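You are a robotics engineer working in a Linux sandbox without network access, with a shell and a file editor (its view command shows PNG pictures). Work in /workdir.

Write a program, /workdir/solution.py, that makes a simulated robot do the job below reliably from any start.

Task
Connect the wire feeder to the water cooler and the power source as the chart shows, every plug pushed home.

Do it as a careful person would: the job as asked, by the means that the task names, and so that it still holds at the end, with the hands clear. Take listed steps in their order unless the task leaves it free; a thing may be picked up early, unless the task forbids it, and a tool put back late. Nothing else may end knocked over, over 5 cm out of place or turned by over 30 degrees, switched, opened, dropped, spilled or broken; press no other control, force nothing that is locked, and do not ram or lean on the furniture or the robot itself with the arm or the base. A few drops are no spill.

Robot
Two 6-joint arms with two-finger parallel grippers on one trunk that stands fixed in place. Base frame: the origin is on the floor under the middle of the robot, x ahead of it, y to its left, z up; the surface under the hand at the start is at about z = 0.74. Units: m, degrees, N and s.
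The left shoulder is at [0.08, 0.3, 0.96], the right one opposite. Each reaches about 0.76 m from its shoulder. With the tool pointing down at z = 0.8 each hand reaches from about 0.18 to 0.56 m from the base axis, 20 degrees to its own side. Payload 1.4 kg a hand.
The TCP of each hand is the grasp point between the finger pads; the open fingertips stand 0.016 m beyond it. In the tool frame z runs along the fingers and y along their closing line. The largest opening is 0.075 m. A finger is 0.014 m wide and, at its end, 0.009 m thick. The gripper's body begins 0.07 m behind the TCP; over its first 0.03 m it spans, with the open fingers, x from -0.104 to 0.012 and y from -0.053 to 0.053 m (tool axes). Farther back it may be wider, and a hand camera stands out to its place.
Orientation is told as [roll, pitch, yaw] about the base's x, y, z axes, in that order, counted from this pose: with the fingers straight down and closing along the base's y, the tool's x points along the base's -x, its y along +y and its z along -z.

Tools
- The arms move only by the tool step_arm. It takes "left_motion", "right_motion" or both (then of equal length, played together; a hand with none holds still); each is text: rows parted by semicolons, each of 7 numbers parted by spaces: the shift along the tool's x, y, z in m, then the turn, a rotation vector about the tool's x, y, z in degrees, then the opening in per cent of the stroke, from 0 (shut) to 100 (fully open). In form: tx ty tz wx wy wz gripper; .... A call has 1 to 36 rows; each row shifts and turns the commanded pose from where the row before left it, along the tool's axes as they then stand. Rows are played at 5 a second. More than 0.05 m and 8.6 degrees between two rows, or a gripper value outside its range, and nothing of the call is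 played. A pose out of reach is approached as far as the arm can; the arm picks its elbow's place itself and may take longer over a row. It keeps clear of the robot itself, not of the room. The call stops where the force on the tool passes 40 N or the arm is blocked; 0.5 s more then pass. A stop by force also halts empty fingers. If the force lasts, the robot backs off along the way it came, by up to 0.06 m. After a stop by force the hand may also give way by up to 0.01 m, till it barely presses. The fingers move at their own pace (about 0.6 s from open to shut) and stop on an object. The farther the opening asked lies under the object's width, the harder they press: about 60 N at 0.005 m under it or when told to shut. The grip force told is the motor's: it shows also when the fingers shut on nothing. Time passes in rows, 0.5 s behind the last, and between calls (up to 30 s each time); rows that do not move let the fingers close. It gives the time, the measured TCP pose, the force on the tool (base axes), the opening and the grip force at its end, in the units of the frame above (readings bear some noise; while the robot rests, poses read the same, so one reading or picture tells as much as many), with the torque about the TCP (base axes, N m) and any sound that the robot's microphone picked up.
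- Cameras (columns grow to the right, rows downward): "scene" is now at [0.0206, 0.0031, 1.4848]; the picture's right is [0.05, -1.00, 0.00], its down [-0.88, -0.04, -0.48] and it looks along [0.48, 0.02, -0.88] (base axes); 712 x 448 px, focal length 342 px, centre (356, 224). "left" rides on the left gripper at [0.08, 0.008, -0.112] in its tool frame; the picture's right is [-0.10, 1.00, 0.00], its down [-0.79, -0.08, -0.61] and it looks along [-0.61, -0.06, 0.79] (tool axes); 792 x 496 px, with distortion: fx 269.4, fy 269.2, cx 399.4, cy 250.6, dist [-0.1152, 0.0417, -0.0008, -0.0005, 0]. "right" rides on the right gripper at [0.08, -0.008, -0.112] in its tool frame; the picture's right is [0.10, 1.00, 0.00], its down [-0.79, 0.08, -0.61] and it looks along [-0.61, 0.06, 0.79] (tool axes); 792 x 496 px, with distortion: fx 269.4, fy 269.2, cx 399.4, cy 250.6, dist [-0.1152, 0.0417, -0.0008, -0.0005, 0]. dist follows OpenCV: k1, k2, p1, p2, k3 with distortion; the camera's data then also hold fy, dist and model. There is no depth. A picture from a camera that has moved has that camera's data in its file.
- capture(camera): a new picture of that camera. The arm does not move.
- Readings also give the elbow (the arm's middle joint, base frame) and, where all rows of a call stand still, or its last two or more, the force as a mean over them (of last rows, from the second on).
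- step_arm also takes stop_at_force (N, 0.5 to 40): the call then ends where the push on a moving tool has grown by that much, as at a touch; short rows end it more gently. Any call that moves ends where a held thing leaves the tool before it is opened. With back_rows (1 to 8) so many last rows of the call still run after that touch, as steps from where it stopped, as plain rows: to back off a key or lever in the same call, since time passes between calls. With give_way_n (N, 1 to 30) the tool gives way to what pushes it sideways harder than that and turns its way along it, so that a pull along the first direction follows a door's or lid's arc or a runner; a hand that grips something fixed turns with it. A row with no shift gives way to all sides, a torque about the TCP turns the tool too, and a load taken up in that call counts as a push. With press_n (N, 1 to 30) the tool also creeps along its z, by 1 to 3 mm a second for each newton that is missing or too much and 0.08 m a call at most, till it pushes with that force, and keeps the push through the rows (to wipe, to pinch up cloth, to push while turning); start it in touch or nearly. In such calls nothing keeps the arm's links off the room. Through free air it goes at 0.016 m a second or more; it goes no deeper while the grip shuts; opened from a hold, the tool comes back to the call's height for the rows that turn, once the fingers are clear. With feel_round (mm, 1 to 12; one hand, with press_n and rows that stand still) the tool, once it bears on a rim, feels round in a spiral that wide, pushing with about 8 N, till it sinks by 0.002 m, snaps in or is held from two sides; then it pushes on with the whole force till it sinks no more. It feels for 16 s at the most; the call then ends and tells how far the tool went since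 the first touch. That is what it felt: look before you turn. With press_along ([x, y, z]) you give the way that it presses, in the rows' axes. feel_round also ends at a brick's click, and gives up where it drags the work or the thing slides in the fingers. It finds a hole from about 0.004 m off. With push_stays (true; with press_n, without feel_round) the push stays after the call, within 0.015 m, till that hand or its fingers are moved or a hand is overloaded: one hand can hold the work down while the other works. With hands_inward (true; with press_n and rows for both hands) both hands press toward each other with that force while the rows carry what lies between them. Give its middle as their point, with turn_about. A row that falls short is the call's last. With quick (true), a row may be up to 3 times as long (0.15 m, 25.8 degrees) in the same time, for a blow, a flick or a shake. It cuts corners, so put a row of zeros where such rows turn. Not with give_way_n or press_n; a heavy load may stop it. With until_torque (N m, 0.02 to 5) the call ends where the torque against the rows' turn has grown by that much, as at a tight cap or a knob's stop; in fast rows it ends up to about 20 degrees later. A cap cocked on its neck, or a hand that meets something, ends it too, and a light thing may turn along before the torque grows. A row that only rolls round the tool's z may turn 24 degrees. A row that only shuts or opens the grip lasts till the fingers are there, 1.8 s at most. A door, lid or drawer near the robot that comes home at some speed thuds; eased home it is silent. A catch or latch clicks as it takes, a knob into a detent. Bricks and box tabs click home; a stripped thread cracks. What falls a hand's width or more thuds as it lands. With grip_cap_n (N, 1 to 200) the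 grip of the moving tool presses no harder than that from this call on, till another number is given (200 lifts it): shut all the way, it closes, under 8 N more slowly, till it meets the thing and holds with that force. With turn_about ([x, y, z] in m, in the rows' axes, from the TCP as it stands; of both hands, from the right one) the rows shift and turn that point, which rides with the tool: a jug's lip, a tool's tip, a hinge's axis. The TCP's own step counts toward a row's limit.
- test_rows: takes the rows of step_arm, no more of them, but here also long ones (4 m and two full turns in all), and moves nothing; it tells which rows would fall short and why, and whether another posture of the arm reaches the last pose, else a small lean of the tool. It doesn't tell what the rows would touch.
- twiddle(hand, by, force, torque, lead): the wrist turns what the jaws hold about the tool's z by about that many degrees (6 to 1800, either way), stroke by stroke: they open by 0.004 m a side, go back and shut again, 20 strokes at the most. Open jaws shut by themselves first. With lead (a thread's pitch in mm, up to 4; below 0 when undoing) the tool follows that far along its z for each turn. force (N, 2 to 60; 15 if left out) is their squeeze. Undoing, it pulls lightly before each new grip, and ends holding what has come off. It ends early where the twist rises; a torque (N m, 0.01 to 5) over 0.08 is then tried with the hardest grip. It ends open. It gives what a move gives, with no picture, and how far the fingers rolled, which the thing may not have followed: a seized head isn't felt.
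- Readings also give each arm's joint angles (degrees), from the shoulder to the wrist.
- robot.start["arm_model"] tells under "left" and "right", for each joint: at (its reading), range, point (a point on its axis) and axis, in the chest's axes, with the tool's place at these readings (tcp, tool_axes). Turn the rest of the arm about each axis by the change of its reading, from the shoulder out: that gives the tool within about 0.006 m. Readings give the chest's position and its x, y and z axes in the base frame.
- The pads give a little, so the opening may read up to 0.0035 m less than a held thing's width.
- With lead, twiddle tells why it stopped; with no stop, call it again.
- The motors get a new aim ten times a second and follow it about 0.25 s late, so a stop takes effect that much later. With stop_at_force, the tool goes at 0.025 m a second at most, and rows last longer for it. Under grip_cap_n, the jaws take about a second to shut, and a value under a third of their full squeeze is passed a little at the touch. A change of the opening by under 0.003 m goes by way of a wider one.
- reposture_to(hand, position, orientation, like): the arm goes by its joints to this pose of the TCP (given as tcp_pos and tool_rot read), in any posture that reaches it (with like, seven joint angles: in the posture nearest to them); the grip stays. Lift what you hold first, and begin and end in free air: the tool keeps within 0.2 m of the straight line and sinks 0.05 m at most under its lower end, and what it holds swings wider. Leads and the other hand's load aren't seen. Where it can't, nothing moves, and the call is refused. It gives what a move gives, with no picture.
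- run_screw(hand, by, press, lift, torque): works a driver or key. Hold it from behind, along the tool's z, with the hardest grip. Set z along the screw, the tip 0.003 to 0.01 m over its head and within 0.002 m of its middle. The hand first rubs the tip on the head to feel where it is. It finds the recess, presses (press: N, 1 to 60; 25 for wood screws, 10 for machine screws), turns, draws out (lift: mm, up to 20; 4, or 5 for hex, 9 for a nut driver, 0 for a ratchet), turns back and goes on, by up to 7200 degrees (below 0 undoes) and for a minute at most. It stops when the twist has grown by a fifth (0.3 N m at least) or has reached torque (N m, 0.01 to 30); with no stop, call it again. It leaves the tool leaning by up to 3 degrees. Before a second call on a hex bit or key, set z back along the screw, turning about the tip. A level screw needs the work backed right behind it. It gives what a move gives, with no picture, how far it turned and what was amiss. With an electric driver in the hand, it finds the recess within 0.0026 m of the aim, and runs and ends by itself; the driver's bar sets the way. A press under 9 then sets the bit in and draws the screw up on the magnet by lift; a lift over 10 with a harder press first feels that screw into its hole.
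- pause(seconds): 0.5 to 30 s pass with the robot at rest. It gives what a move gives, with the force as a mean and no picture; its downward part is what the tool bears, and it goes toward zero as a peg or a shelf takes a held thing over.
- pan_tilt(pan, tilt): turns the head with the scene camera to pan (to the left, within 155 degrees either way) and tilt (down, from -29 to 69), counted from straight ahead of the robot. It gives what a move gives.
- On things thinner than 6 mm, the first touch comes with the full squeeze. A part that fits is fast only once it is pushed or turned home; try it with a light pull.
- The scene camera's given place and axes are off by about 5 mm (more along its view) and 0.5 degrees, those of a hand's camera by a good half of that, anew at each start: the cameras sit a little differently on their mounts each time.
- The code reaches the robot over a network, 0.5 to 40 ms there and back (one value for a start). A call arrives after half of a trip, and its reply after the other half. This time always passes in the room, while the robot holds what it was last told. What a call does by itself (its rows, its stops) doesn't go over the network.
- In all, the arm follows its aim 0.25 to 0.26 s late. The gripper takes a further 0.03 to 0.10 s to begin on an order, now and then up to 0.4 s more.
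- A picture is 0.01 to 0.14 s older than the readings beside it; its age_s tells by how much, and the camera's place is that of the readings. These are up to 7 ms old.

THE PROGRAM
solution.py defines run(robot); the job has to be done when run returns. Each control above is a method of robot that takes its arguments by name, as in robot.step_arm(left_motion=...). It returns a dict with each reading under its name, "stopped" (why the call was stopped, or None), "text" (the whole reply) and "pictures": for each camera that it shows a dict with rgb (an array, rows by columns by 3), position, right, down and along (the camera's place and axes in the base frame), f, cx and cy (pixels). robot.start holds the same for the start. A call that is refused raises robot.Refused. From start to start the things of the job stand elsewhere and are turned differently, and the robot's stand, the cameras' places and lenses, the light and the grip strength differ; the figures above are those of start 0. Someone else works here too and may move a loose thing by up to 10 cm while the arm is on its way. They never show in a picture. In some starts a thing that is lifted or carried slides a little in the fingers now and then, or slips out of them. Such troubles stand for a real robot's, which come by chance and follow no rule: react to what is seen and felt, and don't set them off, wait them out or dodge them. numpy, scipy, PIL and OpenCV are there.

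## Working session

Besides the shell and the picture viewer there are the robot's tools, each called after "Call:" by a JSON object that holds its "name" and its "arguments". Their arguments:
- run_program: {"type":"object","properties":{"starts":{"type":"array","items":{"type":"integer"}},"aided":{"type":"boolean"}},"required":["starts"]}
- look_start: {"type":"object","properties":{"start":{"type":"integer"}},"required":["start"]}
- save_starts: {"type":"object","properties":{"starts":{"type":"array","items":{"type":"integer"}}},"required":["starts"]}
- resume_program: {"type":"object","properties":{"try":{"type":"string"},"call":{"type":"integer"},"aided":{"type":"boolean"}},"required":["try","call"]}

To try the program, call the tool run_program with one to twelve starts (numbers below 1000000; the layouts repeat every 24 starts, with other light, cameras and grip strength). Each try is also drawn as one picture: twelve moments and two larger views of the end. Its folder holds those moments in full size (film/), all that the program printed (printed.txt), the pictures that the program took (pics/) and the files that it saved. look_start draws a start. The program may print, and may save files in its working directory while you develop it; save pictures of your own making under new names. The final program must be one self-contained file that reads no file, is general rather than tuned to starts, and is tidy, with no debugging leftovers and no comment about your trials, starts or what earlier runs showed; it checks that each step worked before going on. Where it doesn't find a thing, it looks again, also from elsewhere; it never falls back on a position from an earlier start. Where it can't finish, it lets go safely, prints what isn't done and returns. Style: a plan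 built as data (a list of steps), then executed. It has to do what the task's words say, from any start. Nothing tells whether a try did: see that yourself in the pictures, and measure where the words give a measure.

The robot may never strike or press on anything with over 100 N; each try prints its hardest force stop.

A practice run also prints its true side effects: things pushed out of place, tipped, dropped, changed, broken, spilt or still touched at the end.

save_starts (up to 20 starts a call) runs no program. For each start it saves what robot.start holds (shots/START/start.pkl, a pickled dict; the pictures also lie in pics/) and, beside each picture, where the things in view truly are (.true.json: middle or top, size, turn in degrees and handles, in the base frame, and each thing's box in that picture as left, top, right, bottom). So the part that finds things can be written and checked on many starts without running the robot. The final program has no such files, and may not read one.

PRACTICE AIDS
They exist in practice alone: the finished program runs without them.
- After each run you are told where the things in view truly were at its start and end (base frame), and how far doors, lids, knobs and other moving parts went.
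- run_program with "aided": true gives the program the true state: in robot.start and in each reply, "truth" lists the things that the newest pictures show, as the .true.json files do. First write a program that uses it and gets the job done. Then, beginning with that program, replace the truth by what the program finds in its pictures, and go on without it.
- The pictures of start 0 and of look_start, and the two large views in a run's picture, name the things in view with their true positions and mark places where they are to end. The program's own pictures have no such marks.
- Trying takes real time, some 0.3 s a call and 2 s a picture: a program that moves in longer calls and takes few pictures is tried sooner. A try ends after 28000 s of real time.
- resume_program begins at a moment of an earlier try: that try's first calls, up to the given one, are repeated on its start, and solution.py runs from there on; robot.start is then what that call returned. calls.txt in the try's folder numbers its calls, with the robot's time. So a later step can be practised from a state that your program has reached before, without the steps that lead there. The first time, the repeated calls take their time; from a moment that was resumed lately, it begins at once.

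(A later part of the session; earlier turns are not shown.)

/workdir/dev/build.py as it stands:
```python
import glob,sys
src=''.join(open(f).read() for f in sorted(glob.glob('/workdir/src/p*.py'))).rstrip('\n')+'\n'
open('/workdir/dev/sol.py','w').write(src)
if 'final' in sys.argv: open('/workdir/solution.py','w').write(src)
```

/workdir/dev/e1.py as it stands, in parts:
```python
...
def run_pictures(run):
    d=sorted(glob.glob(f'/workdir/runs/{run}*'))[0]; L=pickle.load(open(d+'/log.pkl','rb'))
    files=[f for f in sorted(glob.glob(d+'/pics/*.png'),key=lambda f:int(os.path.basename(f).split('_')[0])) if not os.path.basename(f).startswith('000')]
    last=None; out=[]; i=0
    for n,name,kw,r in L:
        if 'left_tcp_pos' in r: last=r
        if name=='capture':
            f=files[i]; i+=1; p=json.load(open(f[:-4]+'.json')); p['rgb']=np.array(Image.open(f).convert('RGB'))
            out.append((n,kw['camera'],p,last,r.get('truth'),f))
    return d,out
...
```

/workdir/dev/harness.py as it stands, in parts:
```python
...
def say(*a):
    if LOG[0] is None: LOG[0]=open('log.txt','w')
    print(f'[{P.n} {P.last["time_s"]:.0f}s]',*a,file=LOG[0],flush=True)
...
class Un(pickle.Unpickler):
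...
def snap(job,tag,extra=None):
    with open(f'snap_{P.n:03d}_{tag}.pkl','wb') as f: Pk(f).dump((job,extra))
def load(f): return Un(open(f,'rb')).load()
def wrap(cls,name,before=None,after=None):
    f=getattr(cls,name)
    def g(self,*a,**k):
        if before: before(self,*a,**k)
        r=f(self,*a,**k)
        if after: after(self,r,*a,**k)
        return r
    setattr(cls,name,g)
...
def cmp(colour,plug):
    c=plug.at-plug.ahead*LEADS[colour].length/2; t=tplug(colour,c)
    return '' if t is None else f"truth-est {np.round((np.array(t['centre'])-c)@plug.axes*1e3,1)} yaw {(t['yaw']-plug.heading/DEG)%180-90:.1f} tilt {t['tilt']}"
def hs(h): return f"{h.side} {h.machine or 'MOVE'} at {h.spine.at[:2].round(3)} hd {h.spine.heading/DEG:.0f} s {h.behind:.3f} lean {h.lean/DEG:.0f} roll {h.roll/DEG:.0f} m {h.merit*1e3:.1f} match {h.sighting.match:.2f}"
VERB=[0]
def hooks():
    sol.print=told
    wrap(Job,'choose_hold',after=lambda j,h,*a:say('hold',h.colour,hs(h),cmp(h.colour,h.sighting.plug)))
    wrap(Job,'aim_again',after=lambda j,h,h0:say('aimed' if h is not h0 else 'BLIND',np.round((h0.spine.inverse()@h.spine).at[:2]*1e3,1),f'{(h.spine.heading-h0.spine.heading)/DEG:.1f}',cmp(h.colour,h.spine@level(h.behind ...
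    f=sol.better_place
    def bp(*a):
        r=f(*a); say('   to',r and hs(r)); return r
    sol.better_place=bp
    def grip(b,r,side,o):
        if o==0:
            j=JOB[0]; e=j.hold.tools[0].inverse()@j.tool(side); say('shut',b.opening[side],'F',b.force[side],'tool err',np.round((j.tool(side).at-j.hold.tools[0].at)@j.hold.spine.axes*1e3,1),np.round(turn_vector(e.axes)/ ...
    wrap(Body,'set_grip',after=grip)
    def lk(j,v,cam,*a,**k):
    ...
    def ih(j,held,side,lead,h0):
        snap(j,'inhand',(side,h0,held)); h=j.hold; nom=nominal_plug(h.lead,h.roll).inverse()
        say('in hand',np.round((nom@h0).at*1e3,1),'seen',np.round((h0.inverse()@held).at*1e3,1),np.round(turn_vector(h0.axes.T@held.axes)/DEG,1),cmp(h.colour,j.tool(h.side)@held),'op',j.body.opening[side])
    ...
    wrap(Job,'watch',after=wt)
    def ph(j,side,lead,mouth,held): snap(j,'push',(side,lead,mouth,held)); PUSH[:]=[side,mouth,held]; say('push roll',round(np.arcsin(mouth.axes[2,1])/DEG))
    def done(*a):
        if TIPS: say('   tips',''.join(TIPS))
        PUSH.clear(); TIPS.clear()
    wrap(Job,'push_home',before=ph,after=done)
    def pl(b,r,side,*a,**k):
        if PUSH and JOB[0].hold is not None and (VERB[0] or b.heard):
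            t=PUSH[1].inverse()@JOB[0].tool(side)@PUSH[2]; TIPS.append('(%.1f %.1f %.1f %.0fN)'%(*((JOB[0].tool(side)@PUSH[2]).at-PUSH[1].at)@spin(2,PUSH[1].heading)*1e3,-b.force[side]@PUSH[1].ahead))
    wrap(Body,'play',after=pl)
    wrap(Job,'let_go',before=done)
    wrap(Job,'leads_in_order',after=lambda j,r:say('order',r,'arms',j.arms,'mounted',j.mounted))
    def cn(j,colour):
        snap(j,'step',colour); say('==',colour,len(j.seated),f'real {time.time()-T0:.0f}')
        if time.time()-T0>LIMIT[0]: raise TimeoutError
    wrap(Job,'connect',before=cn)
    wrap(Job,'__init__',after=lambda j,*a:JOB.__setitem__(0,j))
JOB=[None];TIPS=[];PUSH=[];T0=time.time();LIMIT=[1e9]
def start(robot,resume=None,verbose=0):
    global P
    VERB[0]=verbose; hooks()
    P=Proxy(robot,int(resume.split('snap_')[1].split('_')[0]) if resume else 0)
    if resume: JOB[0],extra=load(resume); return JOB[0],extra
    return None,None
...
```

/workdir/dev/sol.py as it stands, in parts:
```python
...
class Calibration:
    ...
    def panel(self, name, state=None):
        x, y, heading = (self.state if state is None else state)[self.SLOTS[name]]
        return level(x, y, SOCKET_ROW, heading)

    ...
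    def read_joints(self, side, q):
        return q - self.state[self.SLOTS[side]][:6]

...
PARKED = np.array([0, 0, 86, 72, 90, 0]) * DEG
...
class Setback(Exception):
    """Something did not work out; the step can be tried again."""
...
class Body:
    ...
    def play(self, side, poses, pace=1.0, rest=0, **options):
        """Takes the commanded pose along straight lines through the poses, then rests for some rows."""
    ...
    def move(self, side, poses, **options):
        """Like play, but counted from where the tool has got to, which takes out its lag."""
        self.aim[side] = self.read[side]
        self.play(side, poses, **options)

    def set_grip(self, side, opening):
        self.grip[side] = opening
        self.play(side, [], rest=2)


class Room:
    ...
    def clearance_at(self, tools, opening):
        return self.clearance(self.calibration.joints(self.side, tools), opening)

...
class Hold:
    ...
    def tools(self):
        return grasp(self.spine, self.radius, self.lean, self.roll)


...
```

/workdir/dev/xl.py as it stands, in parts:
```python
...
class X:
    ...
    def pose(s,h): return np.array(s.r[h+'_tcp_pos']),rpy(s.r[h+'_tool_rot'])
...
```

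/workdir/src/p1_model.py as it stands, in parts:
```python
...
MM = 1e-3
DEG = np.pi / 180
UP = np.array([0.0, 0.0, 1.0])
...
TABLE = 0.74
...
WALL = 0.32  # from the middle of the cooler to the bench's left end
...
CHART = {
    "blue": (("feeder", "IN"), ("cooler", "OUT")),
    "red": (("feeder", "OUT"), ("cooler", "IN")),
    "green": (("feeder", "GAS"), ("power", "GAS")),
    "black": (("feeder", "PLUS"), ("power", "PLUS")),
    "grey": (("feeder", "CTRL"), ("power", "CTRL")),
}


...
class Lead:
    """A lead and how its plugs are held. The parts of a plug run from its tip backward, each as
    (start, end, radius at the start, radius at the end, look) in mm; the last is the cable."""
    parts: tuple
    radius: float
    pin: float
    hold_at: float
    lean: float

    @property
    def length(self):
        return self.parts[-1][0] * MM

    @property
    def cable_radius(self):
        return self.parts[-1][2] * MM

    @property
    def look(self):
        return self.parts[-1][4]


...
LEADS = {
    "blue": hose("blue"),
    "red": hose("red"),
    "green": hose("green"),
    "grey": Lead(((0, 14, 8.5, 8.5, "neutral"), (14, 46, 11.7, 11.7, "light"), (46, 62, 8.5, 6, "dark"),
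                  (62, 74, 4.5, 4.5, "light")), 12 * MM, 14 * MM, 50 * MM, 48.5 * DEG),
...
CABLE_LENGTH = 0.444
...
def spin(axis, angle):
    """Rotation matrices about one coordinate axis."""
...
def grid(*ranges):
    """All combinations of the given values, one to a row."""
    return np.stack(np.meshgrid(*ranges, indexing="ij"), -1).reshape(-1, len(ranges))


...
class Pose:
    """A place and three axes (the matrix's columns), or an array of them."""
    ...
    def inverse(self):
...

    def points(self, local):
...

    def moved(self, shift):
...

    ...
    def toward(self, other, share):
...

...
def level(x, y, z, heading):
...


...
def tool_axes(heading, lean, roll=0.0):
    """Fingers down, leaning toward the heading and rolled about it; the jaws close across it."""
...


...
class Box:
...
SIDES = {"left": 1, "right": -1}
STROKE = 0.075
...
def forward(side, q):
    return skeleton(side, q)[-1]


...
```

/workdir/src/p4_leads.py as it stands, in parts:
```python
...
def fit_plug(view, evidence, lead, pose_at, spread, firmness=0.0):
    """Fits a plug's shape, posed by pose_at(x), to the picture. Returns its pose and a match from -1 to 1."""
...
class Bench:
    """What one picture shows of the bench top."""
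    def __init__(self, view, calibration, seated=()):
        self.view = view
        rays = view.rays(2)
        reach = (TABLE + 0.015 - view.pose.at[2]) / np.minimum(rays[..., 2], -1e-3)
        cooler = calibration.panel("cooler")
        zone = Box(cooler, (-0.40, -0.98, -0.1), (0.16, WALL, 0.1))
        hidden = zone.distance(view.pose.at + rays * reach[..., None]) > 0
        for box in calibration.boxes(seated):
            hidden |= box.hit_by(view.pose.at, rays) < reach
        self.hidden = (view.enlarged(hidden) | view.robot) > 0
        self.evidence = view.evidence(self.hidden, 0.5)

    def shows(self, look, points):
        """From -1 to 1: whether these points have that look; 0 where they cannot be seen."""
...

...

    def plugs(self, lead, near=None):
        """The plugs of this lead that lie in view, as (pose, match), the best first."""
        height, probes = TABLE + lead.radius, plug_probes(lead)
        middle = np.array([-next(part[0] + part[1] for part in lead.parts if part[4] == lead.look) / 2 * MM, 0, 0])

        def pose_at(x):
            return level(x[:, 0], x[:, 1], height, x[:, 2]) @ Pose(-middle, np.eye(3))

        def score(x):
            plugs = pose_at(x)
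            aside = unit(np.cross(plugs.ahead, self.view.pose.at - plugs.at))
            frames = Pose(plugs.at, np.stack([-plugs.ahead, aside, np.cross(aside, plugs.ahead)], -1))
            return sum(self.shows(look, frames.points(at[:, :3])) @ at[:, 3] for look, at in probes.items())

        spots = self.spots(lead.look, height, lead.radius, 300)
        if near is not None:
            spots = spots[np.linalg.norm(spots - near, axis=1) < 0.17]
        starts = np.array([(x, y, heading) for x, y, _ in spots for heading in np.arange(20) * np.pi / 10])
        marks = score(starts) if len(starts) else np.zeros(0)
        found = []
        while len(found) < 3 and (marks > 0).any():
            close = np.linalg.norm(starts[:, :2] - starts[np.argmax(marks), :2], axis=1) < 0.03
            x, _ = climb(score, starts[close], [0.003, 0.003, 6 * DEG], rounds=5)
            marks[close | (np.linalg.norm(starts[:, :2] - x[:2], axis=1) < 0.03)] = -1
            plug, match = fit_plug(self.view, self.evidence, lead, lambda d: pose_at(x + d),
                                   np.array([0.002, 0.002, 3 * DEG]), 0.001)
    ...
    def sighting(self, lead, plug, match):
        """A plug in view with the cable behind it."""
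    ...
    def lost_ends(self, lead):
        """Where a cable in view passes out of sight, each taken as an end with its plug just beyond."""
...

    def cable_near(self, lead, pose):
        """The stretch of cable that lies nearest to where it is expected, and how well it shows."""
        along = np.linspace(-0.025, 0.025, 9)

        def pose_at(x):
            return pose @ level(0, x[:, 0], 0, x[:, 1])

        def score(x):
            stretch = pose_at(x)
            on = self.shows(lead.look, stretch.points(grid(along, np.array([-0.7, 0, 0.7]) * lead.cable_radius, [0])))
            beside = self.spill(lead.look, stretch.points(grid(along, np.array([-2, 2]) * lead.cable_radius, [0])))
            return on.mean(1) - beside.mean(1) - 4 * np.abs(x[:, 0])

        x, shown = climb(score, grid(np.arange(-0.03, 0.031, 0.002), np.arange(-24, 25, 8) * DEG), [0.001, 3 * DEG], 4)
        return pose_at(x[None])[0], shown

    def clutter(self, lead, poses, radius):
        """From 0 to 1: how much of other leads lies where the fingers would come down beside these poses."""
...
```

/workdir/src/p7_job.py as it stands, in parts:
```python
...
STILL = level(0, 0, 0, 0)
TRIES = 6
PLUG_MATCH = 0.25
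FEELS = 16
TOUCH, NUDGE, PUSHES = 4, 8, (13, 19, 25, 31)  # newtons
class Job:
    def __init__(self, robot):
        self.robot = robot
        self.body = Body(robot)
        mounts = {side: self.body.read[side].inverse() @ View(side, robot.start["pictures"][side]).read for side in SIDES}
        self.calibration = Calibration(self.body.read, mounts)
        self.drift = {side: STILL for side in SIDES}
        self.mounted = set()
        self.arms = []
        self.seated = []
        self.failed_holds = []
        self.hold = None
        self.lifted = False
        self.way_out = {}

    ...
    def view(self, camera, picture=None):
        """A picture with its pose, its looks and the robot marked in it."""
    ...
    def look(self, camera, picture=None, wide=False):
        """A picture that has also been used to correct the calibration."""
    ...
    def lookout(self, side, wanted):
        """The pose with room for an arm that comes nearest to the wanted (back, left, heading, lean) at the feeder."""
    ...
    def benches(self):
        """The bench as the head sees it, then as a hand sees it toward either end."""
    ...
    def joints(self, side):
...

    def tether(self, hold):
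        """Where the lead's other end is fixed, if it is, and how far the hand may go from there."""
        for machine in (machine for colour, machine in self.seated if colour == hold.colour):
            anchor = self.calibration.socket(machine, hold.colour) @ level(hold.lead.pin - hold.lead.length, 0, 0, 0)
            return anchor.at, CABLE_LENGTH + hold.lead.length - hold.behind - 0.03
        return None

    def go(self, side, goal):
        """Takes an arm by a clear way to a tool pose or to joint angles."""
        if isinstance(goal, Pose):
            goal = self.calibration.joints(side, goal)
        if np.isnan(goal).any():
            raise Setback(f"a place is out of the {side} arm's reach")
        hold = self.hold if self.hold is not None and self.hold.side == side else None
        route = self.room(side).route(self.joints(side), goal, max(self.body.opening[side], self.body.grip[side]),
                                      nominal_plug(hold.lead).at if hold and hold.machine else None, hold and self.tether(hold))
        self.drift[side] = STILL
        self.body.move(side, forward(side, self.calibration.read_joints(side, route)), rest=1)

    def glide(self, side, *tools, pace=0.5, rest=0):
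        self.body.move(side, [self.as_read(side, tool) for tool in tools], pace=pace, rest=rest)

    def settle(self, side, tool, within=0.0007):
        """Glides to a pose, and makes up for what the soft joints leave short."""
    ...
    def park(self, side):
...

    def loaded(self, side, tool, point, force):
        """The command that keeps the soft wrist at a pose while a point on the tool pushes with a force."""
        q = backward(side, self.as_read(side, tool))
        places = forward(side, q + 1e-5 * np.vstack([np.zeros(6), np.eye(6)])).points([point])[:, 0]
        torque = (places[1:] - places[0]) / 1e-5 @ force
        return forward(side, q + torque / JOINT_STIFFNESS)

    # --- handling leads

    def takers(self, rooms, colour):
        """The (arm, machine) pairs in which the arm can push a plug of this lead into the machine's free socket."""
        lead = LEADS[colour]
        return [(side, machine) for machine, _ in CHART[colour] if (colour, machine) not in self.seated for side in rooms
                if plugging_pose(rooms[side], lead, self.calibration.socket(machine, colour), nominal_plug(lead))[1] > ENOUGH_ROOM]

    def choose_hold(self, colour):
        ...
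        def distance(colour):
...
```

View /workdir/dev/g.png

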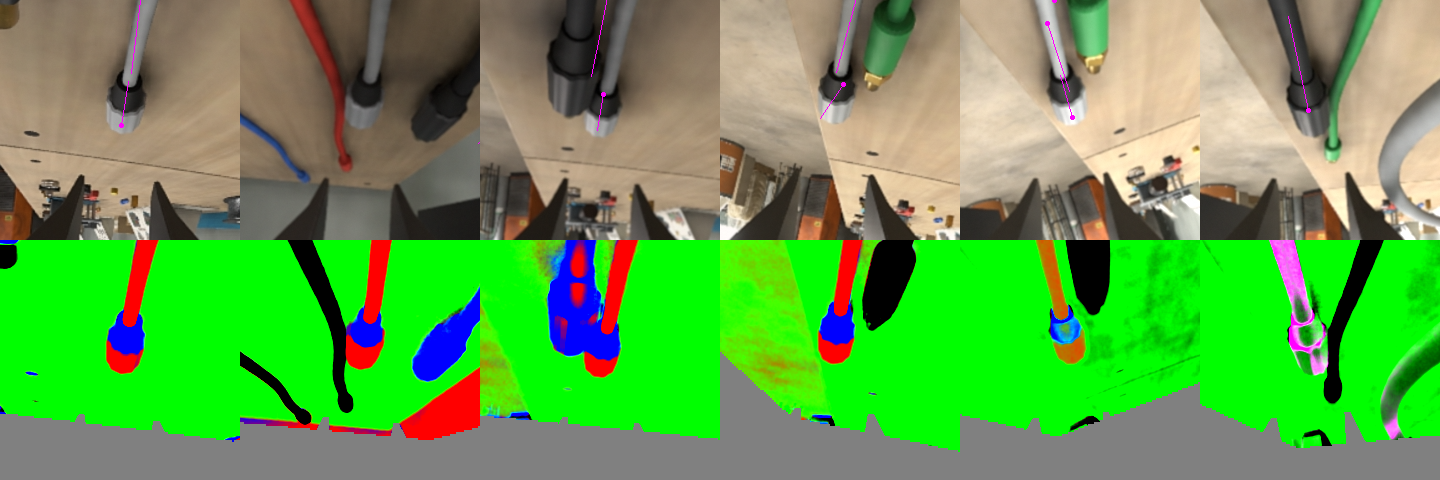

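```bash
cd /workdir; mkdir -p old; cp -r src old/src5; cat > src/p6_holds.py <<'E'
# ------------------------------------------------------------------------------ choosing holds

ENOUGH_ROOM = 0.002
PLENTY_OF_ROOM = 0.014
RESTING_BEND = 0.085


def grasp(spine, radius, lean, roll):
    """The tool that holds a lying lead there, with a fingertip on the bench, and the tool lifted from there."""
    axes = tool_axes(spine.heading, lean, roll)
    upward = (spin(2, spine.heading) @ spin(0, roll))[..., 2]
    height = 0.003 * np.abs(axes[..., 2, 0]) + (radius + 0.003) * np.abs(axes[..., 2, 1]) - 0.017 * axes[..., 2, 2]
    tool = Pose(spine.at + ((TABLE + height - spine.at[..., 2]) / upward[..., 2])[..., None] * upward, axes)
    return tool, tool.moved(0.065 * upward - 0.012 * spine.ahead)


def open_for(radius):
    return 2 * radius + 0.013


@dataclass
class Hold:
    """A way to take a lead off the bench: by its plug, ready for a socket, or to lay it down at another place.

    The spine is the pose on the lead between the fingers, so far behind the plug's tip. A tether (place, length)
    tells where the lead's other end is fixed, and how far from there the hand may go.
    """
    side: str
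    colour: str
    sighting: Sighting
    spine: Pose
    behind: float
    radius: float
    lean: float
    roll: float
    merit: float
    tether: tuple = None
    place: Pose = None

    @property
    def lead(self):
        return LEADS[self.colour]

    def tools_at(self, spine):
        return grasp(spine, self.radius, self.lean, self.roll)


def other_machine(colour, machine):
    return next(name for name, _ in CHART[colour] if name != machine)


def onward(calibration, colour, machine):
    """1 if the lead's other socket is to the left of that in this machine, else -1."""
    far_socket = calibration.socket(other_machine(colour, machine), colour)
    return np.sign((calibration.socket(machine, colour).inverse() @ far_socket).at[1])


def resting_curve(calibration, colour, machine, lengths):
    """Poses, so far along the cable, of a lead that sits in this machine and bends round toward its other one."""
    lead, way = LEADS[colour], onward(calibration, colour, machine)
    angle = np.minimum(lengths / RESTING_BEND, np.pi / 2)
    back = lead.length - lead.pin + RESTING_BEND * np.sin(angle)
    aside = lengths + RESTING_BEND * (1 - np.cos(angle) - angle)
    return calibration.socket(machine, colour) @ level(-back, way * aside, 0, np.pi - way * angle)


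def nominal_plug(lead, roll=0.0):
    """Where a plug lies in the tool's frame when it is held ready."""
    tool, _ = grasp(level(0, 0, TABLE + lead.radius, 0), lead.radius, lead.lean, roll)
    return tool.inverse() @ Pose(np.array([lead.hold_at, 0, TABLE + lead.radius]), spin(0, roll))


def room_to_grasp(room, spine, radius, lean, roll):
    tool, above = grasp(spine, radius, lean, roll)
    opening = open_for(np.max(radius))
    return np.minimum(np.minimum(room.clearance_at(tool, opening), room.clearance_at(above, opening)), PLENTY_OF_ROOM)


def plugging_pose(room, lead, socket, held):
    """The socket, rolled about its axis so that the hand has most room, and how much that is."""
    rolls = np.arange(-50, 51, 5) * DEG
    mouths = socket @ Pose(np.zeros(3), spin(0, rolls))
    gap = np.min([room.clearance_at(mouths.moved(depth * socket.ahead) @ held.inverse(), opening)
                  for depth, opening in ((lead.pin, open_for(lead.radius)), (-0.04, 2 * lead.radius))], 0)
    gap[np.isnan(room.calibration.joints(room.side, mouths.moved(0.04 * socket.ahead) @ held.inverse())).any(1)] = -1
    best = np.argmax(np.minimum(gap, PLENTY_OF_ROOM) - 0.006 * np.abs(rolls))
    return mouths[best], gap[best]


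def ready_holds(room, colour, sighting, socket, anchor):
    """The holds from which a plug can be pushed into a socket."""
    lead = LEADS[colour]
    rolls = np.arange(-30, 31, 7.5) * DEG
    spine = sighting.plug @ level(-lead.hold_at, 0, 0, 0)
    gap = room_to_grasp(room, spine, lead.radius, lead.lean, rolls)
    merit = (gap - 0.012 * np.abs(rolls) - 0.008 * sighting.bench.clutter(lead, spine, lead.radius)
             - 0.03 * (np.linalg.norm(socket.at[:2] - [0.06, 0.3 * SIDES[room.side]]) - 0.5))
    tether = None if anchor is None else (anchor, CABLE_LENGTH + lead.length - lead.hold_at - 0.03)
    return [Hold(room.side, colour, sighting, spine, lead.hold_at, lead.radius, lead.lean, rolls[i], merit[i], tether)
            for i in np.flatnonzero(gap > ENOUGH_ROOM)]


def moving_holds(room, colour, sighting, anchor, rests_in):
    """The holds for laying a lead's end on its resting curve from a machine or, with none, near where it is."""
    lead = LEADS[colour]
    body_end = max(part[1] for part in lead.parts if part[2] * MM > 0.9 * lead.radius) * MM
    on_body = sighting.behind < body_end - 0.004
    usable = np.flatnonzero(sighting.shown & (on_body | (sighting.behind > lead.length + 0.015)))
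    usable = np.r_[usable[:8], usable[8:24:2]]
    index, flip, lean, roll = grid(usable, (0, np.pi), np.arange(-20, 41, 20) * DEG, np.arange(-30, 31, 15) * DEG).T
    index = index.astype(int)
    spine = sighting.spine[index] @ level(0, 0, 0, flip)
    radius = np.where(on_body, lead.radius, lead.cable_radius)[index]
    lengths = CABLE_LENGTH + lead.length - sighting.behind[index] - 0.02
    if anchor is not None:
        lengths = np.where(on_body[index], lengths, np.linalg.norm(spine.at - anchor, axis=1))
    gap = room_to_grasp(room, spine, radius, lean, roll)
    merit = (gap - 0.014 * np.abs(roll) - 0.002 * np.abs(lean) - 0.05 * sighting.behind[index]
             - 0.015 * sighting.bench.clutter(lead, spine, radius) - 0.03)
    place = spine
    if rests_in:
        place = resting_curve(room.calibration, colour, rests_in, lengths) @ level(0, 0, 0, flip)
        merit += 0.3 * room_to_grasp(room, place, radius, lean, roll).clip(-0.06, 0)
    return [Hold(room.side, colour, sighting, spine[i], sighting.behind[index[i]], radius[i], lean[i], roll[i], merit[i],
                 None if anchor is None else (anchor, lengths[i]), place[i]) for i in np.flatnonzero(gap > ENOUGH_ROOM)]


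def best_place(hold, rooms, takers):
    """A free place near the hold's own, where one of the takers can then hold the plug ready; or None."""
    lead, room = hold.lead, rooms[hold.side]
    steps = np.arange(-0.24, 0.241, 0.024)
    dx, dy, swing = grid(steps, steps, np.arange(-90, 91, 15) * DEG).T
    spines = hold.place @ level(dx, dy, hold.spine.at[2] - hold.place.at[2], swing)
    plugs = spines @ hold.spine.inverse() @ hold.sighting.plug
    grips = plugs @ level(-lead.hold_at, 0, 0, 0)
    open_bench = Box(room.calibration.panel("cooler"), (-0.19, -0.9, -1), (-0.06, WALL - 0.03, 1))
    merit = (-0.05 * np.hypot(dx, dy) - 0.006 * np.abs(swing) - 0.15 * open_bench.distance(plugs.at).clip(0)
             - 0.15 * open_bench.distance(spines.at).clip(0)
             - (0.02 - np.min([box.distance(plugs.at) for box in room.firm], 0)).clip(0)
             - 0.3 * (0.03 - np.linalg.norm(spines.at - hold.spine.at, axis=1)).clip(0))
    merit[spines.ahead @ hold.spine.ahead < np.cos(125 * DEG)] = -1
    if hold.tether:
        merit[np.linalg.norm(spines.at - hold.tether[0], axis=1) > hold.tether[1]] = -1
    keep = np.argsort(-merit)[:700]
    spines, grips, merit = spines[keep], grips[keep], merit[keep]
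    merit += np.max([room_to_grasp(rooms[side], grips, lead.radius, lead.lean, 0.0).clip(-0.03) for side in takers], 0)
    merit -= 0.005 * sum(hold.sighting.bench.clutter(lead, grips, radius) for radius in (0.0, 0.012, 0.024))
    gap = room_to_grasp(room, spines, hold.radius, hold.lean, hold.roll)
    merit += np.where(gap > ENOUGH_ROOM, gap, -1)
    return spines[np.argmax(merit)] if merit.max() > -0.5 else None


E
python3 - <<'E'
import re
p='/workdir/src/p4_leads.py'; s=open(p).read()
s=s.replace('''        zone = Box(cooler, (-0.40, -0.98, -0.1), (0.16, WALL, 0.1))
        hidden = zone.distance(view.pose.at + rays * reach[..., None]) > 0
''','''        zones = Box(cooler, (-0.40, -0.98, -0.1), (-0.02, WALL, 0.1)), Box(cooler, (-0.1, -0.76, -0.1), (0.16, WALL, 0.1))
        hidden = np.all([zone.distance(view.pose.at + rays * reach[..., None]) > 0 for zone in zones], 0)
''')
s=s.replace('def plugs(self, lead, near=None):','def plugs(self, lead):')
s=s.replace('''        if near is not None:
            spots = spots[np.linalg.norm(spots - near, axis=1) < 0.17]
''','')
s=s.replace('''    def cable_near(self, lead, pose):''','''    def plug_near(self, lead, plug):
        """The plug that lies about where it is expected, and its match."""
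        middle = level(lead.length / 2, 0, 0, 0)
        return fit_plug(self.view, self.evidence, lead, lambda x: plug @ middle.inverse() @ level(x[:, 0], x[:, 1], 0, x[:, 2]) @ middle,
                        np.array([0.006, 0.006, 4 * DEG]), 0.01)

    def cable_near(self, lead, pose):''')
s=s.replace('''    @property
    def seen(self):
        return self.match > 0
''','''    @property
    def credit(self):
        """The match, less something where no cable shows right behind the plug."""
        return self.match - 0.3 * (1 - self.shown[self.behind > 0.085][:8].mean())
''')
open(p,'w').write(s)
p='/workdir/src/p7_job.py'; s=open(p).read()
a=s.index('    def tether(self, hold):'); b=s.index('    def glide(')
s=s[:a]+'''    def go(self, side, goal):
        """Takes an arm by a clear way to a tool pose or to joint angles."""
        if isinstance(goal, Pose):
            goal = self.calibration.joints(side, goal)
        if np.isnan(goal).any():
            raise Setback(f"a place is out of the {side} arm's reach")
        tip = tether = None
        if self.hold is not None and self.hold.side == side:
            tip, tether = None if self.hold.place else nominal_plug(self.hold.lead).at, self.hold.tether
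        route = self.room(side).route(self.joints(side), goal, max(self.body.opening[side], self.body.grip[side]), tip, tether)
        self.drift[side] = STILL
        self.body.move(side, forward(side, self.calibration.read_joints(side, route)), rest=1)
        if np.linalg.norm(self.body.read[side].at - self.body.aim[side].at) > 0.03:
            raise Setback(f"the {side} arm fell short")

'''+s[b:]
a=s.index('    # --- handling leads')
s=s[:a]+'''    # --- choosing what to take

    def anchor(self, colour):
        """Where the cable leaves the lead's seated plug, if there is one."""
        for machine in (machine for seated, machine in self.seated if seated == colour):
            lead = LEADS[colour]
            return self.calibration.socket(machine, colour).points([(lead.pin - lead.length, 0, 0)])[0]
        return None

    def free_ends(self, bench, colour, machine):
        """The sightings of the end that is to go into this machine and of the far end; None for one not in view."""
        lead, anchor = LEADS[colour], self.anchor(colour)
        ends = [bench.sighting(lead, plug, match) for plug, match in bench.plugs(lead) if match > PLUG_MATCH]
        ends = sorted((end for end in ends if end.credit > PLUG_MATCH - 0.1), key=lambda end: -end.credit)
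        if anchor is not None:
            ends = [end for end in ends if np.linalg.norm(end.plug.at - anchor) < CABLE_LENGTH + lead.length + 0.01]
            ends = ends or sorted(bench.lost_ends(lead), key=lambda end: -np.linalg.norm(end.plug.at - anchor))
            return (ends[0] if ends else None), None
        if len(ends) < 2:
            ends += [lost for lost in bench.lost_ends(lead) if all(np.linalg.norm(lost.plug.at - end.plug.at) > 0.2 for end in ends)]
        way = onward(self.calibration, colour, machine) * self.calibration.panel(machine).axes[:, 1]
        if len(ends) == 1:
            return (None, ends[0]) if (ends[0].plug.at - ends[0].spine.at[-1]) @ way > 0 else (ends[0], None)
        return sorted(ends[:2], key=lambda end: end.plug.at @ way) or (None, None)

    def is_laid_out(self, far_end, colour, machine):
        """Whether the far plug lies where it can stay while the near one goes into this machine."""
        rest = resting_curve(self.calibration, colour, machine, CABLE_LENGTH + LEADS[colour].length)
        ahead, aside, _ = (rest.inverse() @ far_end.plug).at
        return ahead > -0.1 and abs(aside) < 0.07

    def best_hold(self, holds, rooms, takers):
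        """The best of the holds, shunning those like one that has been tried; or None."""
        def merit(hold):
            alike = [tried for tried in self.tried if (tried.colour, tried.side, bool(tried.place)) == (hold.colour, hold.side, bool(hold.place))
                     and np.linalg.norm(tried.spine.at - hold.spine.at) < 0.025]
            return hold.merit - 0.008 * len(alike) ** 2

        kinds = set()
        for hold in sorted(holds, key=merit, reverse=True):
            if not hold.place:
                return hold
            kind = hold.side, hold.spine.ahead @ hold.sighting.plug.ahead > 0, hold.lean > 10 * DEG
            if kind not in kinds:
                kinds.add(kind)
                place = best_place(hold, rooms, takers or list(rooms))
                if place:
                    return replace(hold, place=place)
        return None

    def choose_hold(self, colour, machine):
        """The next hold on the way to getting a plug of this lead into this machine."""
        lead, anchor, far_machine = LEADS[colour], self.anchor(colour), other_machine(colour, machine)
        for bench in self.benches():
            rooms = {side: self.room(side) for side in self.arms}
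            sockets = {name: self.calibration.socket(name, colour) for name in (machine, far_machine)}
            takers = {name: [side for side in rooms if plugging_pose(rooms[side], lead, socket, nominal_plug(lead))[1] > ENOUGH_ROOM]
                      for name, socket in sockets.items()}
            if not takers[machine]:
                raise Setback("no arm has room at the socket")
            near_end, far_end = self.free_ends(bench, colour, machine)
            hold = None
            if far_end and self.lay_outs < 2 and not self.is_laid_out(far_end, colour, machine):
                holds = [hold for room in rooms.values() for hold in moving_holds(room, colour, far_end, None, machine)]
                hold = self.best_hold(holds, rooms, takers[far_machine])
                self.lay_outs += 1
            if near_end and not hold:
                holds = [hold for room in rooms.values()
                         for hold in moving_holds(room, colour, near_end, anchor, anchor is not None and far_machine)]
                if near_end.match > 0:
                    holds += [hold for side in takers[machine] for hold in ready_holds(rooms[side], colour, near_end, sockets[machine], anchor)]
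                hold = self.best_hold(holds, rooms, takers[machine])
            if hold:
                self.tried.append(hold)
                return hold
        raise Setback("its end is not in view and in reach")

    # --- handling leads

    def aim_again(self, hold):
        """The hold, corrected sideways by a look from close behind."""
        bench, lead = self.bench(hold.side), hold.lead
        if hold.behind > lead.length:
            spine, match = bench.cable_near(lead, hold.spine)
        else:
            plug, match = bench.plug_near(lead, hold.sighting.plug)
            spine = plug @ hold.sighting.plug.inverse() @ hold.spine
        if match > PLUG_MATCH:
            spine = spine.moved((spine.inverse() @ hold.spine).at[0] * spine.ahead)
            if room_to_grasp(self.room(hold.side), spine, hold.radius, hold.lean, hold.roll) > -0.001:
                return replace(hold, spine=spine)
        if bench.shows("wood", hold.spine.points(grid(np.linspace(-0.01, 0.02, 7), [0], [0]))).mean() > 0:
            raise Setback("it is not where it was seen")
        return hold

    def touch_down(self, side, tool, above):
        self.way_out[side] = above
        self.glide(side, tool.toward(above, 0.8), tool.toward(above, 0.35), rest=1)
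        self.glide(side, tool, pace=0.1)

    def pick_up(self, hold):
        """Lifts a lead. Returns where its plug then lies in the tool's frame."""
        side = hold.side
        self.body.grip[side] = open_for(hold.radius)
        self.go(side, hold.tools_at(hold.spine)[1])
        hold = self.aim_again(hold)
        self.touch_down(side, *hold.tools_at(hold.spine))
        self.hold = hold
        self.body.set_grip(side, 0)
        if not -0.0045 < self.body.opening[side] - 2 * hold.radius < 0.002:
            raise Setback("the fingers did not close on it alone")
        held = self.tool(side).inverse() @ hold.spine @ Pose(np.array([hold.behind, 0, 0]), spin(0, hold.roll))
        pitch = np.arctan2(held.ahead[0], held.ahead[2])
        self.lifted = True
        self.glide(side, self.way_out.pop(side))
        return Pose(held.at * [1, 0, 1], spin(1, pitch - np.pi / 2))

    def lay_down(self, spine):
        side = self.hold.side
        tool, above = self.hold.tools_at(spine)
        self.back_away()
        self.go(side, above)
        self.lifted = False
        self.touch_down(side, tool.toward(above, 0.06), above)

    def plug_in(self, machine, held):
        """Takes the held plug to its socket and pushes it home."""
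        side, colour, lead = self.hold.side, self.hold.colour, self.hold.lead

        def mouth_now():
            return plugging_pose(self.room(side), lead, self.calibration.socket(machine, colour), held)[0]

        mouth = mouth_now()
        self.go(side, mouth.moved(0.008 * UP - 0.028 * mouth.ahead) @ held.inverse())
        if not self.look(side).anchored:
            print(f"The {colour} lead: the hand's camera does not make out the panel; going by feel")
        mouth = mouth_now()
        self.way_out[side] = mouth.moved(-0.03 * mouth.ahead) @ held.inverse()
        self.push_home(side, lead, mouth, held)
        self.seated.append((colour, machine))
        self.lifted = False
        self.way_out[side] = self.tool(side).moved(0.035 * mouth.axes[:, 2] - 0.02 * mouth.ahead)

    def push_home(self, side, lead, mouth, held):
        """Feels for the socket with the plug's tip and pushes the plug in till it clicks."""
        frame = level(*mouth.at, mouth.heading)
        deeper = np.array([0.002, 0, 0])

        def tool_at(place):
            return mouth.moved(frame.axes @ place) @ held.inverse()

        def press(place, force):
            """Aims the tip at a place in the socket's frame, bearing on with a force. Returns where it gets to."""
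            self.body.play(side, [self.loaded(side, tool_at(place + wind_up), held.at, force * mouth.ahead) @ lag], pace=0.12)
            return (frame.inverse() @ self.tool(side) @ held).at

        # The rim beside the hole tells how far the plug stands out of the fingers.
        beside = 0.008 * mouth.axes[:, 1] @ frame.axes
        self.settle(side, tool_at(beside - 7 * deeper))
        lag, wind_up = self.body.read[side].inverse() @ self.body.aim[side], np.zeros(3)
        for depth in np.arange(-0.007, 0.0141, 0.0035):
            tip = press(beside + [depth, 0, 0], TOUCH)
            if tip[0] < depth - 0.0015:
                break
        else:
            raise Setback("the plug has slid in the fingers")
        face = tip[0]

        spots = MM * grid([0], np.arange(-7, 7.1, 0.5), np.arange(-8, 9.1, 0.5))
        chance = (1 + np.square((spots - 0.0005 * UP) / 0.0045).sum(1)) ** -3
        for _ in range(FEELS):
            aim = spots[np.argmax(chance)] + [face, 0, 0] + deeper
            tip = touched = press(aim, TOUCH)
            wind_up += (aim - tip) * [0, 1, 1]
            last = face = min(face, tip[0])
            while last + 0.0007 < tip[0] < face + 0.005:
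                last, tip = tip[0], press(tip + deeper, NUDGE)
            if tip[0] >= face + 0.005:
                break
            near = np.square(spots - tip)[:, 1:].sum(1)
            chance *= 1 - 0.9 * np.exp(-near / 0.0015 ** 2)
            if touched[0] > face + 0.0007:
                chance *= 0.1 + np.exp(-near / 0.0025 ** 2)
        else:
            press(tip - 3 * deeper, 0)
            raise Setback("the plug did not find the socket")

        entry = tip
        for force in PUSHES:
            if "snap" not in self.body.heard:
                tip = press([tip[0], *entry[1:]] + deeper, force)
        if "snap" in self.body.heard:
            press(tip, 0)
            return
        for pull in (4, 10, 16, 22):
            if tip[0] > face:
                tip = press(tip - 3 * deeper, -pull)
        raise Setback("the plug did not click home")

    def back_away(self):
        while self.way_out:
            self.glide(*self.way_out.popitem())

    def let_go(self):
        """Opens the fingers, backs away and parks both arms."""
        hold, self.hold, self.lifted = self.hold, None, False
        if hold is not None:
            self.body.set_grip(hold.side, min(STROKE, max(open_for(hold.radius), self.body.opening[hold.side] + 0.008)))
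        self.back_away()
        for side in SIDES:
            self.park(side)

    def clear_hands(self):
        """Puts back what is still held, lets go and parks, in spite of setbacks."""
        for _ in range(4):
            try:
                if self.lifted and self.body.opening[self.hold.side] > 0.004:
                    self.lifted = False
                    self.lay_down(self.hold.spine)
                self.let_go()
                return
            except Setback as setback:
                print(f"Clearing the hands: {setback}")

    # --- the steps

    def get_bearings(self):
        """Finds the machines, and the errors of the cameras and of the arms."""
        pictures = self.robot.start["pictures"]
        self.look("scene", pictures["scene"])
        self.arms = [side for side in SIDES if self.look(side, pictures[side], wide=True).anchored]
        self.clear_hands()
        self.look("scene")
        for side in SIDES:
            tool, _ = self.lookout(side, (0.1, 0.12 * SIDES[side], 0, 47 * DEG))
            try:
                if tool is not None:
                    self.go(side, tool)
                    if self.look(side, wide=True).anchored and side not in self.arms:
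                        self.arms.append(side)
            except Setback as setback:
                print(f"Looking at the panels: {setback}")
            self.clear_hands()

    def connect(self, colour, machine):
        """Brings a plug of this lead into its socket in this machine, unless one sits there."""
        self.tried, self.lay_outs = [], 0
        for _ in range(TRIES):
            if (colour, machine) in self.seated:
                return
            try:
                hold = self.choose_hold(colour, machine)
                held = self.pick_up(hold)
                if hold.place:
                    self.lay_down(hold.place)
                else:
                    self.plug_in(machine, held)
            except Setback as setback:
                print(f"The {colour} lead at the {machine}: {setback}")
            self.clear_hands()

    def report(self):
        for colour, ends in CHART.items():
            for machine, label in ends:
                if (colour, machine) not in self.seated:
                    print(f"Not done: the {colour} lead is not in {label} of the {machine}.")


def make_plan():
    """Each lead goes into the feeder first, which leaves its other end on the outer side. A second round makes good what is missing."""
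    connections = [("connect", colour, machine) for colour, ends in CHART.items() for machine, _ in ends]
    return [("get_bearings",), *connections, *connections, ("report",)]


def run(robot):
    job = Job(robot)
    for action, *details in make_plan():
        getattr(job, action)(*details)
'''
s=s.replace("        self.failed_holds = []\n","        self.tried = []\n        self.lay_outs = 0\n").replace("TRIES = 6","TRIES = 7")
open(p,'w').write(s)
p='/workdir/src/p1_model.py'; s=open(p).read()
s=s.replace('''    "black": (("feeder", "PLUS"), ("power", "PLUS")),
    "grey": (("feeder", "CTRL"), ("power", "CTRL")),
''','''    "grey": (("feeder", "CTRL"), ("power", "CTRL")),
    "black": (("feeder", "PLUS"), ("power", "PLUS")),
''')
open(p,'w').write(s)
p='/workdir/dev/harness.py'; s=open(p).read()
s=s.replace('''def hs(h): return f"{h.side} {h.machine or 'MOVE'} at {h.spine.at[:2].round(3)} hd {h.spine.heading/DEG:.0f} s {h.behind:.3f} lean {h.lean/DEG:.0f} roll {h.roll/DEG:.0f} m {h.merit*1e3:.1f} match {h.sighting.match:.2f}"''',
'''def fr(p):
    q=JOB[0].calibration.panel('feeder').inverse()@p; return f'{-q.at[0]*100:.0f}/{q.at[1]*100:+.0f}@{q.heading/DEG:.0f}'
def hs(h): return f"{h.side[0].upper()} {fr(h.spine)}{' MOVE '+fr(h.place) if h.place else ''} s{h.behind*1e3:.0f} l{h.lean/DEG:.0f} r{h.roll/DEG:.0f} m{h.merit*1e3:.0f} match {h.sighting.match:.2f}"''')
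s=s.replace("say('hold',h.colour,hs(h),cmp(h.colour,h.sighting.plug))","say('hold',hs(h),cmp(h.colour,h.sighting.plug))")
s=s.replace("cmp(h.colour,h.spine@level(h.behind,0,0,0)) if h.machine else ''","cmp(h.colour,h.spine@level(h.behind,0,0,0)) if not h.place else ''")
a=s.index("    f=sol.better_place"); b=s.index("    def grip(")
s=s[:a]+s[b:]
s=s.replace("j.hold.tools[0]","j.hold.tools_at(j.hold.spine)[0]")
a=s.index("    def ih("); b=s.index("    def ph(")
s=s[:a]+s[b:]
s=s.replace("say('push roll',round(np.arcsin(mouth.axes[2,1])/DEG))","say('push roll',round(np.arcsin(mouth.axes[2,1])/DEG),'held',np.round((nominal_plug(lead,j.hold.roll).inverse()@held).at*1e3,1),cmp(j.hold.colour,j.tool(side)@held))")
s=s.replace("    wrap(Job,'let_go',before=done)","    wrap(Job,'clear_hands',before=done)")
s=s.replace("    wrap(Job,'leads_in_order',after=lambda j,r:say('order',r,'arms',j.arms,'mounted',j.mounted))","    wrap(Job,'get_bearings',after=lambda j,r:say('arms',j.arms,'mounted',j.mounted))")
s=s.replace("""    def cn(j,colour):
        snap(j,'step',colour); say('==',colour,len(j.seated),f'real {time.time()-T0:.0f}')
        if time.time()-T0>LIMIT[0]: raise TimeoutError
""","""    def cn(j,colour,m):
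        if (colour,m) not in j.seated: say('==',colour,m,f'real {time.time()-T0:.0f}')
    def ch(j,colour,m):
        snap(j,'step',(colour,m))
        if time.time()-T0>LIMIT[0]: raise TimeoutError
    wrap(Job,'choose_hold',before=ch)
""")
s=s.replace('''f"truth-est {np.round((np.array(t['centre'])-c)@plug.axes*1e3,1)} yaw {(t['yaw']-plug.heading/DEG)%180-90:.1f} tilt {t['tilt']}"''','''"T(%.0f %.1f %.1f)"%tuple((np.array(t['centre'])-c)@plug.axes*1e3)+f" tilt {t['tilt']}"''')
open(p,'w').write(s)
E
python3 dev/build.py; cat > dev/pl.py <<'E'
"""offline: first hold for every lead in every saved layout"""
import sys; sys.path.insert(0,'/workdir/dev')
from e1 import *
import harness as H, pickle, time
class R:
    Refused=Exception
for n in map(int,sys.argv[1:]):
    r=R(); r.start=pickle.load(open(f'/workdir/shots/{n}/start.pkl','rb')); job=Job(r); H.JOB[0]=job; job.arms=list(SIDES)
    v=job.look('scene',r.start['pictures']['scene']); b=Bench(v,job.calibration); job.benches=lambda:[b]
    for s in SIDES: job.body.read[s]=forward(s,PARKED)
    out=[]
    for c in CHART:
        job.lay_outs=0; t=time.time()
        try: h=job.choose_hold(c,'feeder'); out.append(c[:3]+' '+H.hs(h).split(' m')[0])
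        except Setback as e: out.append(c[:3]+' '+str(e))
    print(n,' | '.join(out),f'{time.time()-t:.1f}s')
E
(python3 dev/pl.py 0 1 2 3 4 5 > dev/a.txt & python3 dev/pl.py 7 9 10 12 22 23 > dev/b.txt; wait); cat dev/a.txt dev/b.txt
```

```text
0 blu L 11/+35@89 MOVE 15/+51@105 s28 l20 r-30 | red L 20/-7@-97 s53 l47 r0 | gre R 16/+6@87 s53 l47 r0 | gre R 26/-43@-89 MOVE 16/-54@-90 s28 l0 r0 | bla its end is not in view and in reach 2.0s
1 blu L 8/+32@95 MOVE 10/+46@90 s80 l0 r-30 | red L 15/+29@86 MOVE 15/+43@90 s28 l0 r0 | gre R 14/+11@87 s53 l47 r0 | gre R 21/-29@-89 MOVE 16/-51@-90 s28 l0 r0 | bla R 28/-18@83 MOVE 15/-46@75 s106 l0 r0 4.0s
2 blu L 2/+41@93 MOVE 13/+49@90 s28 l20 r-30 | red L 12/+36@85 MOVE 13/+43@90 s28 l0 r0 | gre R 12/+6@91 s53 l47 r0 | gre R 18/+10@90 s50 l48 r-7 | bla R 24/-27@-93 MOVE 15/-53@-90 s34 l0 r0 3.4s
3 blu L 12/+26@-78 MOVE 10/+45@-90 s92 l0 r0 | red L 4/+23@-119 MOVE 10/+46@-90 s28 l-20 r15 | gre R 7/-0@99 MOVE 13/-40@90 s28 l0 r-15 | gre R 13/-24@-88 MOVE 13/-46@-90 s28 l0 r0 | bla R 24/-38@-91 MOVE 15/-53@-90 s34 l0 r0 2.9s
4 blu L 11/+37@96 MOVE 13/+47@90 s44 l0 r0 | red L 17/+32@89 MOVE 13/+46@90 s28 l0 r0 | gre R 4/+10@83 s53 l47 r-30 | gre R 19/+7@95 s50 l48 r-7 | bla R 27/-34@-93 MOVE 15/-53@-90 s34 l0 r0 3.3s
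5 blu L 9/+35@94 MOVE 13/+49@90 s28 l20 r-15 | red L 18/+33@92 MOVE 13/+46@75 s28 l0 r0 | gre R 11/-31@-94 MOVE 13/-40@-75 s28 l-20 r0 | gre R 20/+8@94 s50 l48 r7 | bla R 24/-34@-90 MOVE 15/-53@-90 s34 l0 r0 3.2s
7 blu L 6/-2@-81 s53 l47 r15 | red L 17/+29@95 MOVE 13/+41@90 s28 l0 r0 | gre R 4/-40@-81 MOVE 13/-40@-90 s28 l-20 r0 | gre R 20/+8@90 s50 l48 r7 | bla R 24/-34@-87 MOVE 15/-53@-90 s34 l0 r0 3.6s
9 blu L 6/+1@-88 s53 l47 r15 | red L 17/+34@93 MOVE 15/+46@90 s28 l0 r0 | gre R 11/+6@87 s53 l47 r0 | gre R 20/-35@-91 MOVE 13/-46@-75 s28 l0 r0 | bla R 26/-37@-92 MOVE 15/-53@-90 s34 l0 r0 3.8s
10 blu L 4/-4@-108 MOVE 13/+41@-90 s128 l0 r30 | red L 14/+31@86 MOVE 13/+46@90 s28 l0 r0 | gre R 3/-33@-81 MOVE 15/-40@-90 s28 l-20 r15 | gre R 13/-27@-88 MOVE 13/-46@-90 s28 l0 r0 | bla R 23/-39@-89 MOVE 15/-53@-90 s34 l0 r0 3.4s
12 blu L 6/+14@105 MOVE 13/+34@90 s200 l-20 r-15 | red L 12/+22@-70 MOVE 10/+43@-75 s80 l-20 r15 | gre L 5/-37@-89 MOVE 13/-33@-90 s104 l40 r15 | gre L 23/-30@-83 MOVE 13/-36@-90 s110 l40 r0 | bla L 21/-12@-89 MOVE 15/-29@-90 s178 l40 r0 4.6s
22 blu L 14/+32@100 MOVE 15/+43@90 s92 l0 r0 | red L 19/+21@100 MOVE 15/+48@90 s28 l20 r0 | gre R 12/+4@71 s53 l47 r0 | gre R 24/-16@80 MOVE 16/-35@90 s146 l-20 r0 | bla R 9/-4@115 MOVE 15/-39@90 s178 l0 r0 5.3s
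23 blu R 5/+11@76 MOVE 13/+31@90 s236 l40 r-15 | red L 18/-6@-95 s53 l47 r0 | gre R 7/-31@-80 MOVE 15/-40@-75 s28 l0 r30 | gre R 17/-34@-86 MOVE 13/-49@-90 s28 l0 r0 | bla R 23/-24@-87 MOVE 15/-53@-90 s34 l0 r0 3.2s
```

```bash
cd /workdir; cat > solution.py <<'E'
import sys; sys.path.insert(0,'/workdir/dev')
import harness
def run(robot): harness.run(robot,1,2000)
E
cat > dev/sm.py <<'E'
"""compact log: sm.py run [from_call [to_call]]"""
import sys,re,glob
for d in sorted(glob.glob('/workdir/runs/'+sys.argv[1])):
    lo=int(sys.argv[2]) if len(sys.argv)>2 else 0; hi=int(sys.argv[3]) if len(sys.argv)>3 else 1e9
    print('#####',d.split('/')[-1],end=''); 
    for l in open(d+'/log.txt'):
        m=re.match(r'\[(\d+) (\d+)s\] (.*)',l)
        if not m: print('\n',l.rstrip()[:150],end=''); continue
        n,t,s=int(m[1]),m[2],m[3].strip()
        if not lo<=n<=hi: continue
        if s.startswith('=='): w=s.split(); print(f'\n{w[1]}/{w[2][0]} {t}s:',end='')
        elif s.startswith('hold'): print(f' [{n}]',re.sub(r' m-?\d+ match| l4[678]| s(53|50|62)\b| r0| l0','',s[5:].split(' T(')[0]).replace('MOVE ','>'),end='')
        elif s.startswith('BLIND'): print(' blind',end='')
        elif s.startswith('shut'):
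            z=float(re.search(r'tool err \[([^\]]*)\]',s)[1].split()[2])
            if z>3.5: print(f' high{z:.0f}',end='')
        elif s.startswith('!!'): print(' !!',s.split(': ',1)[-1].replace('the force on the tool passed its limit at','').replace('stopped: stopped in','')[:48].split('(the')[0]+';',end='')
        elif s.startswith('push'): r=s.split()[2]; print(f' push{n}'+(f' roll{r}' if r!='0' else ''),end='')
        elif s.startswith('tips'): print(f' x{s.count("(")}',end='')
        elif s.startswith('| heard'): print(' '+s[9:].upper().replace('SNAP','ok'),end='')
        elif 'out of reach' in s: print(' SHORT',end='')
    print()
E
```

```text
(no output)
```

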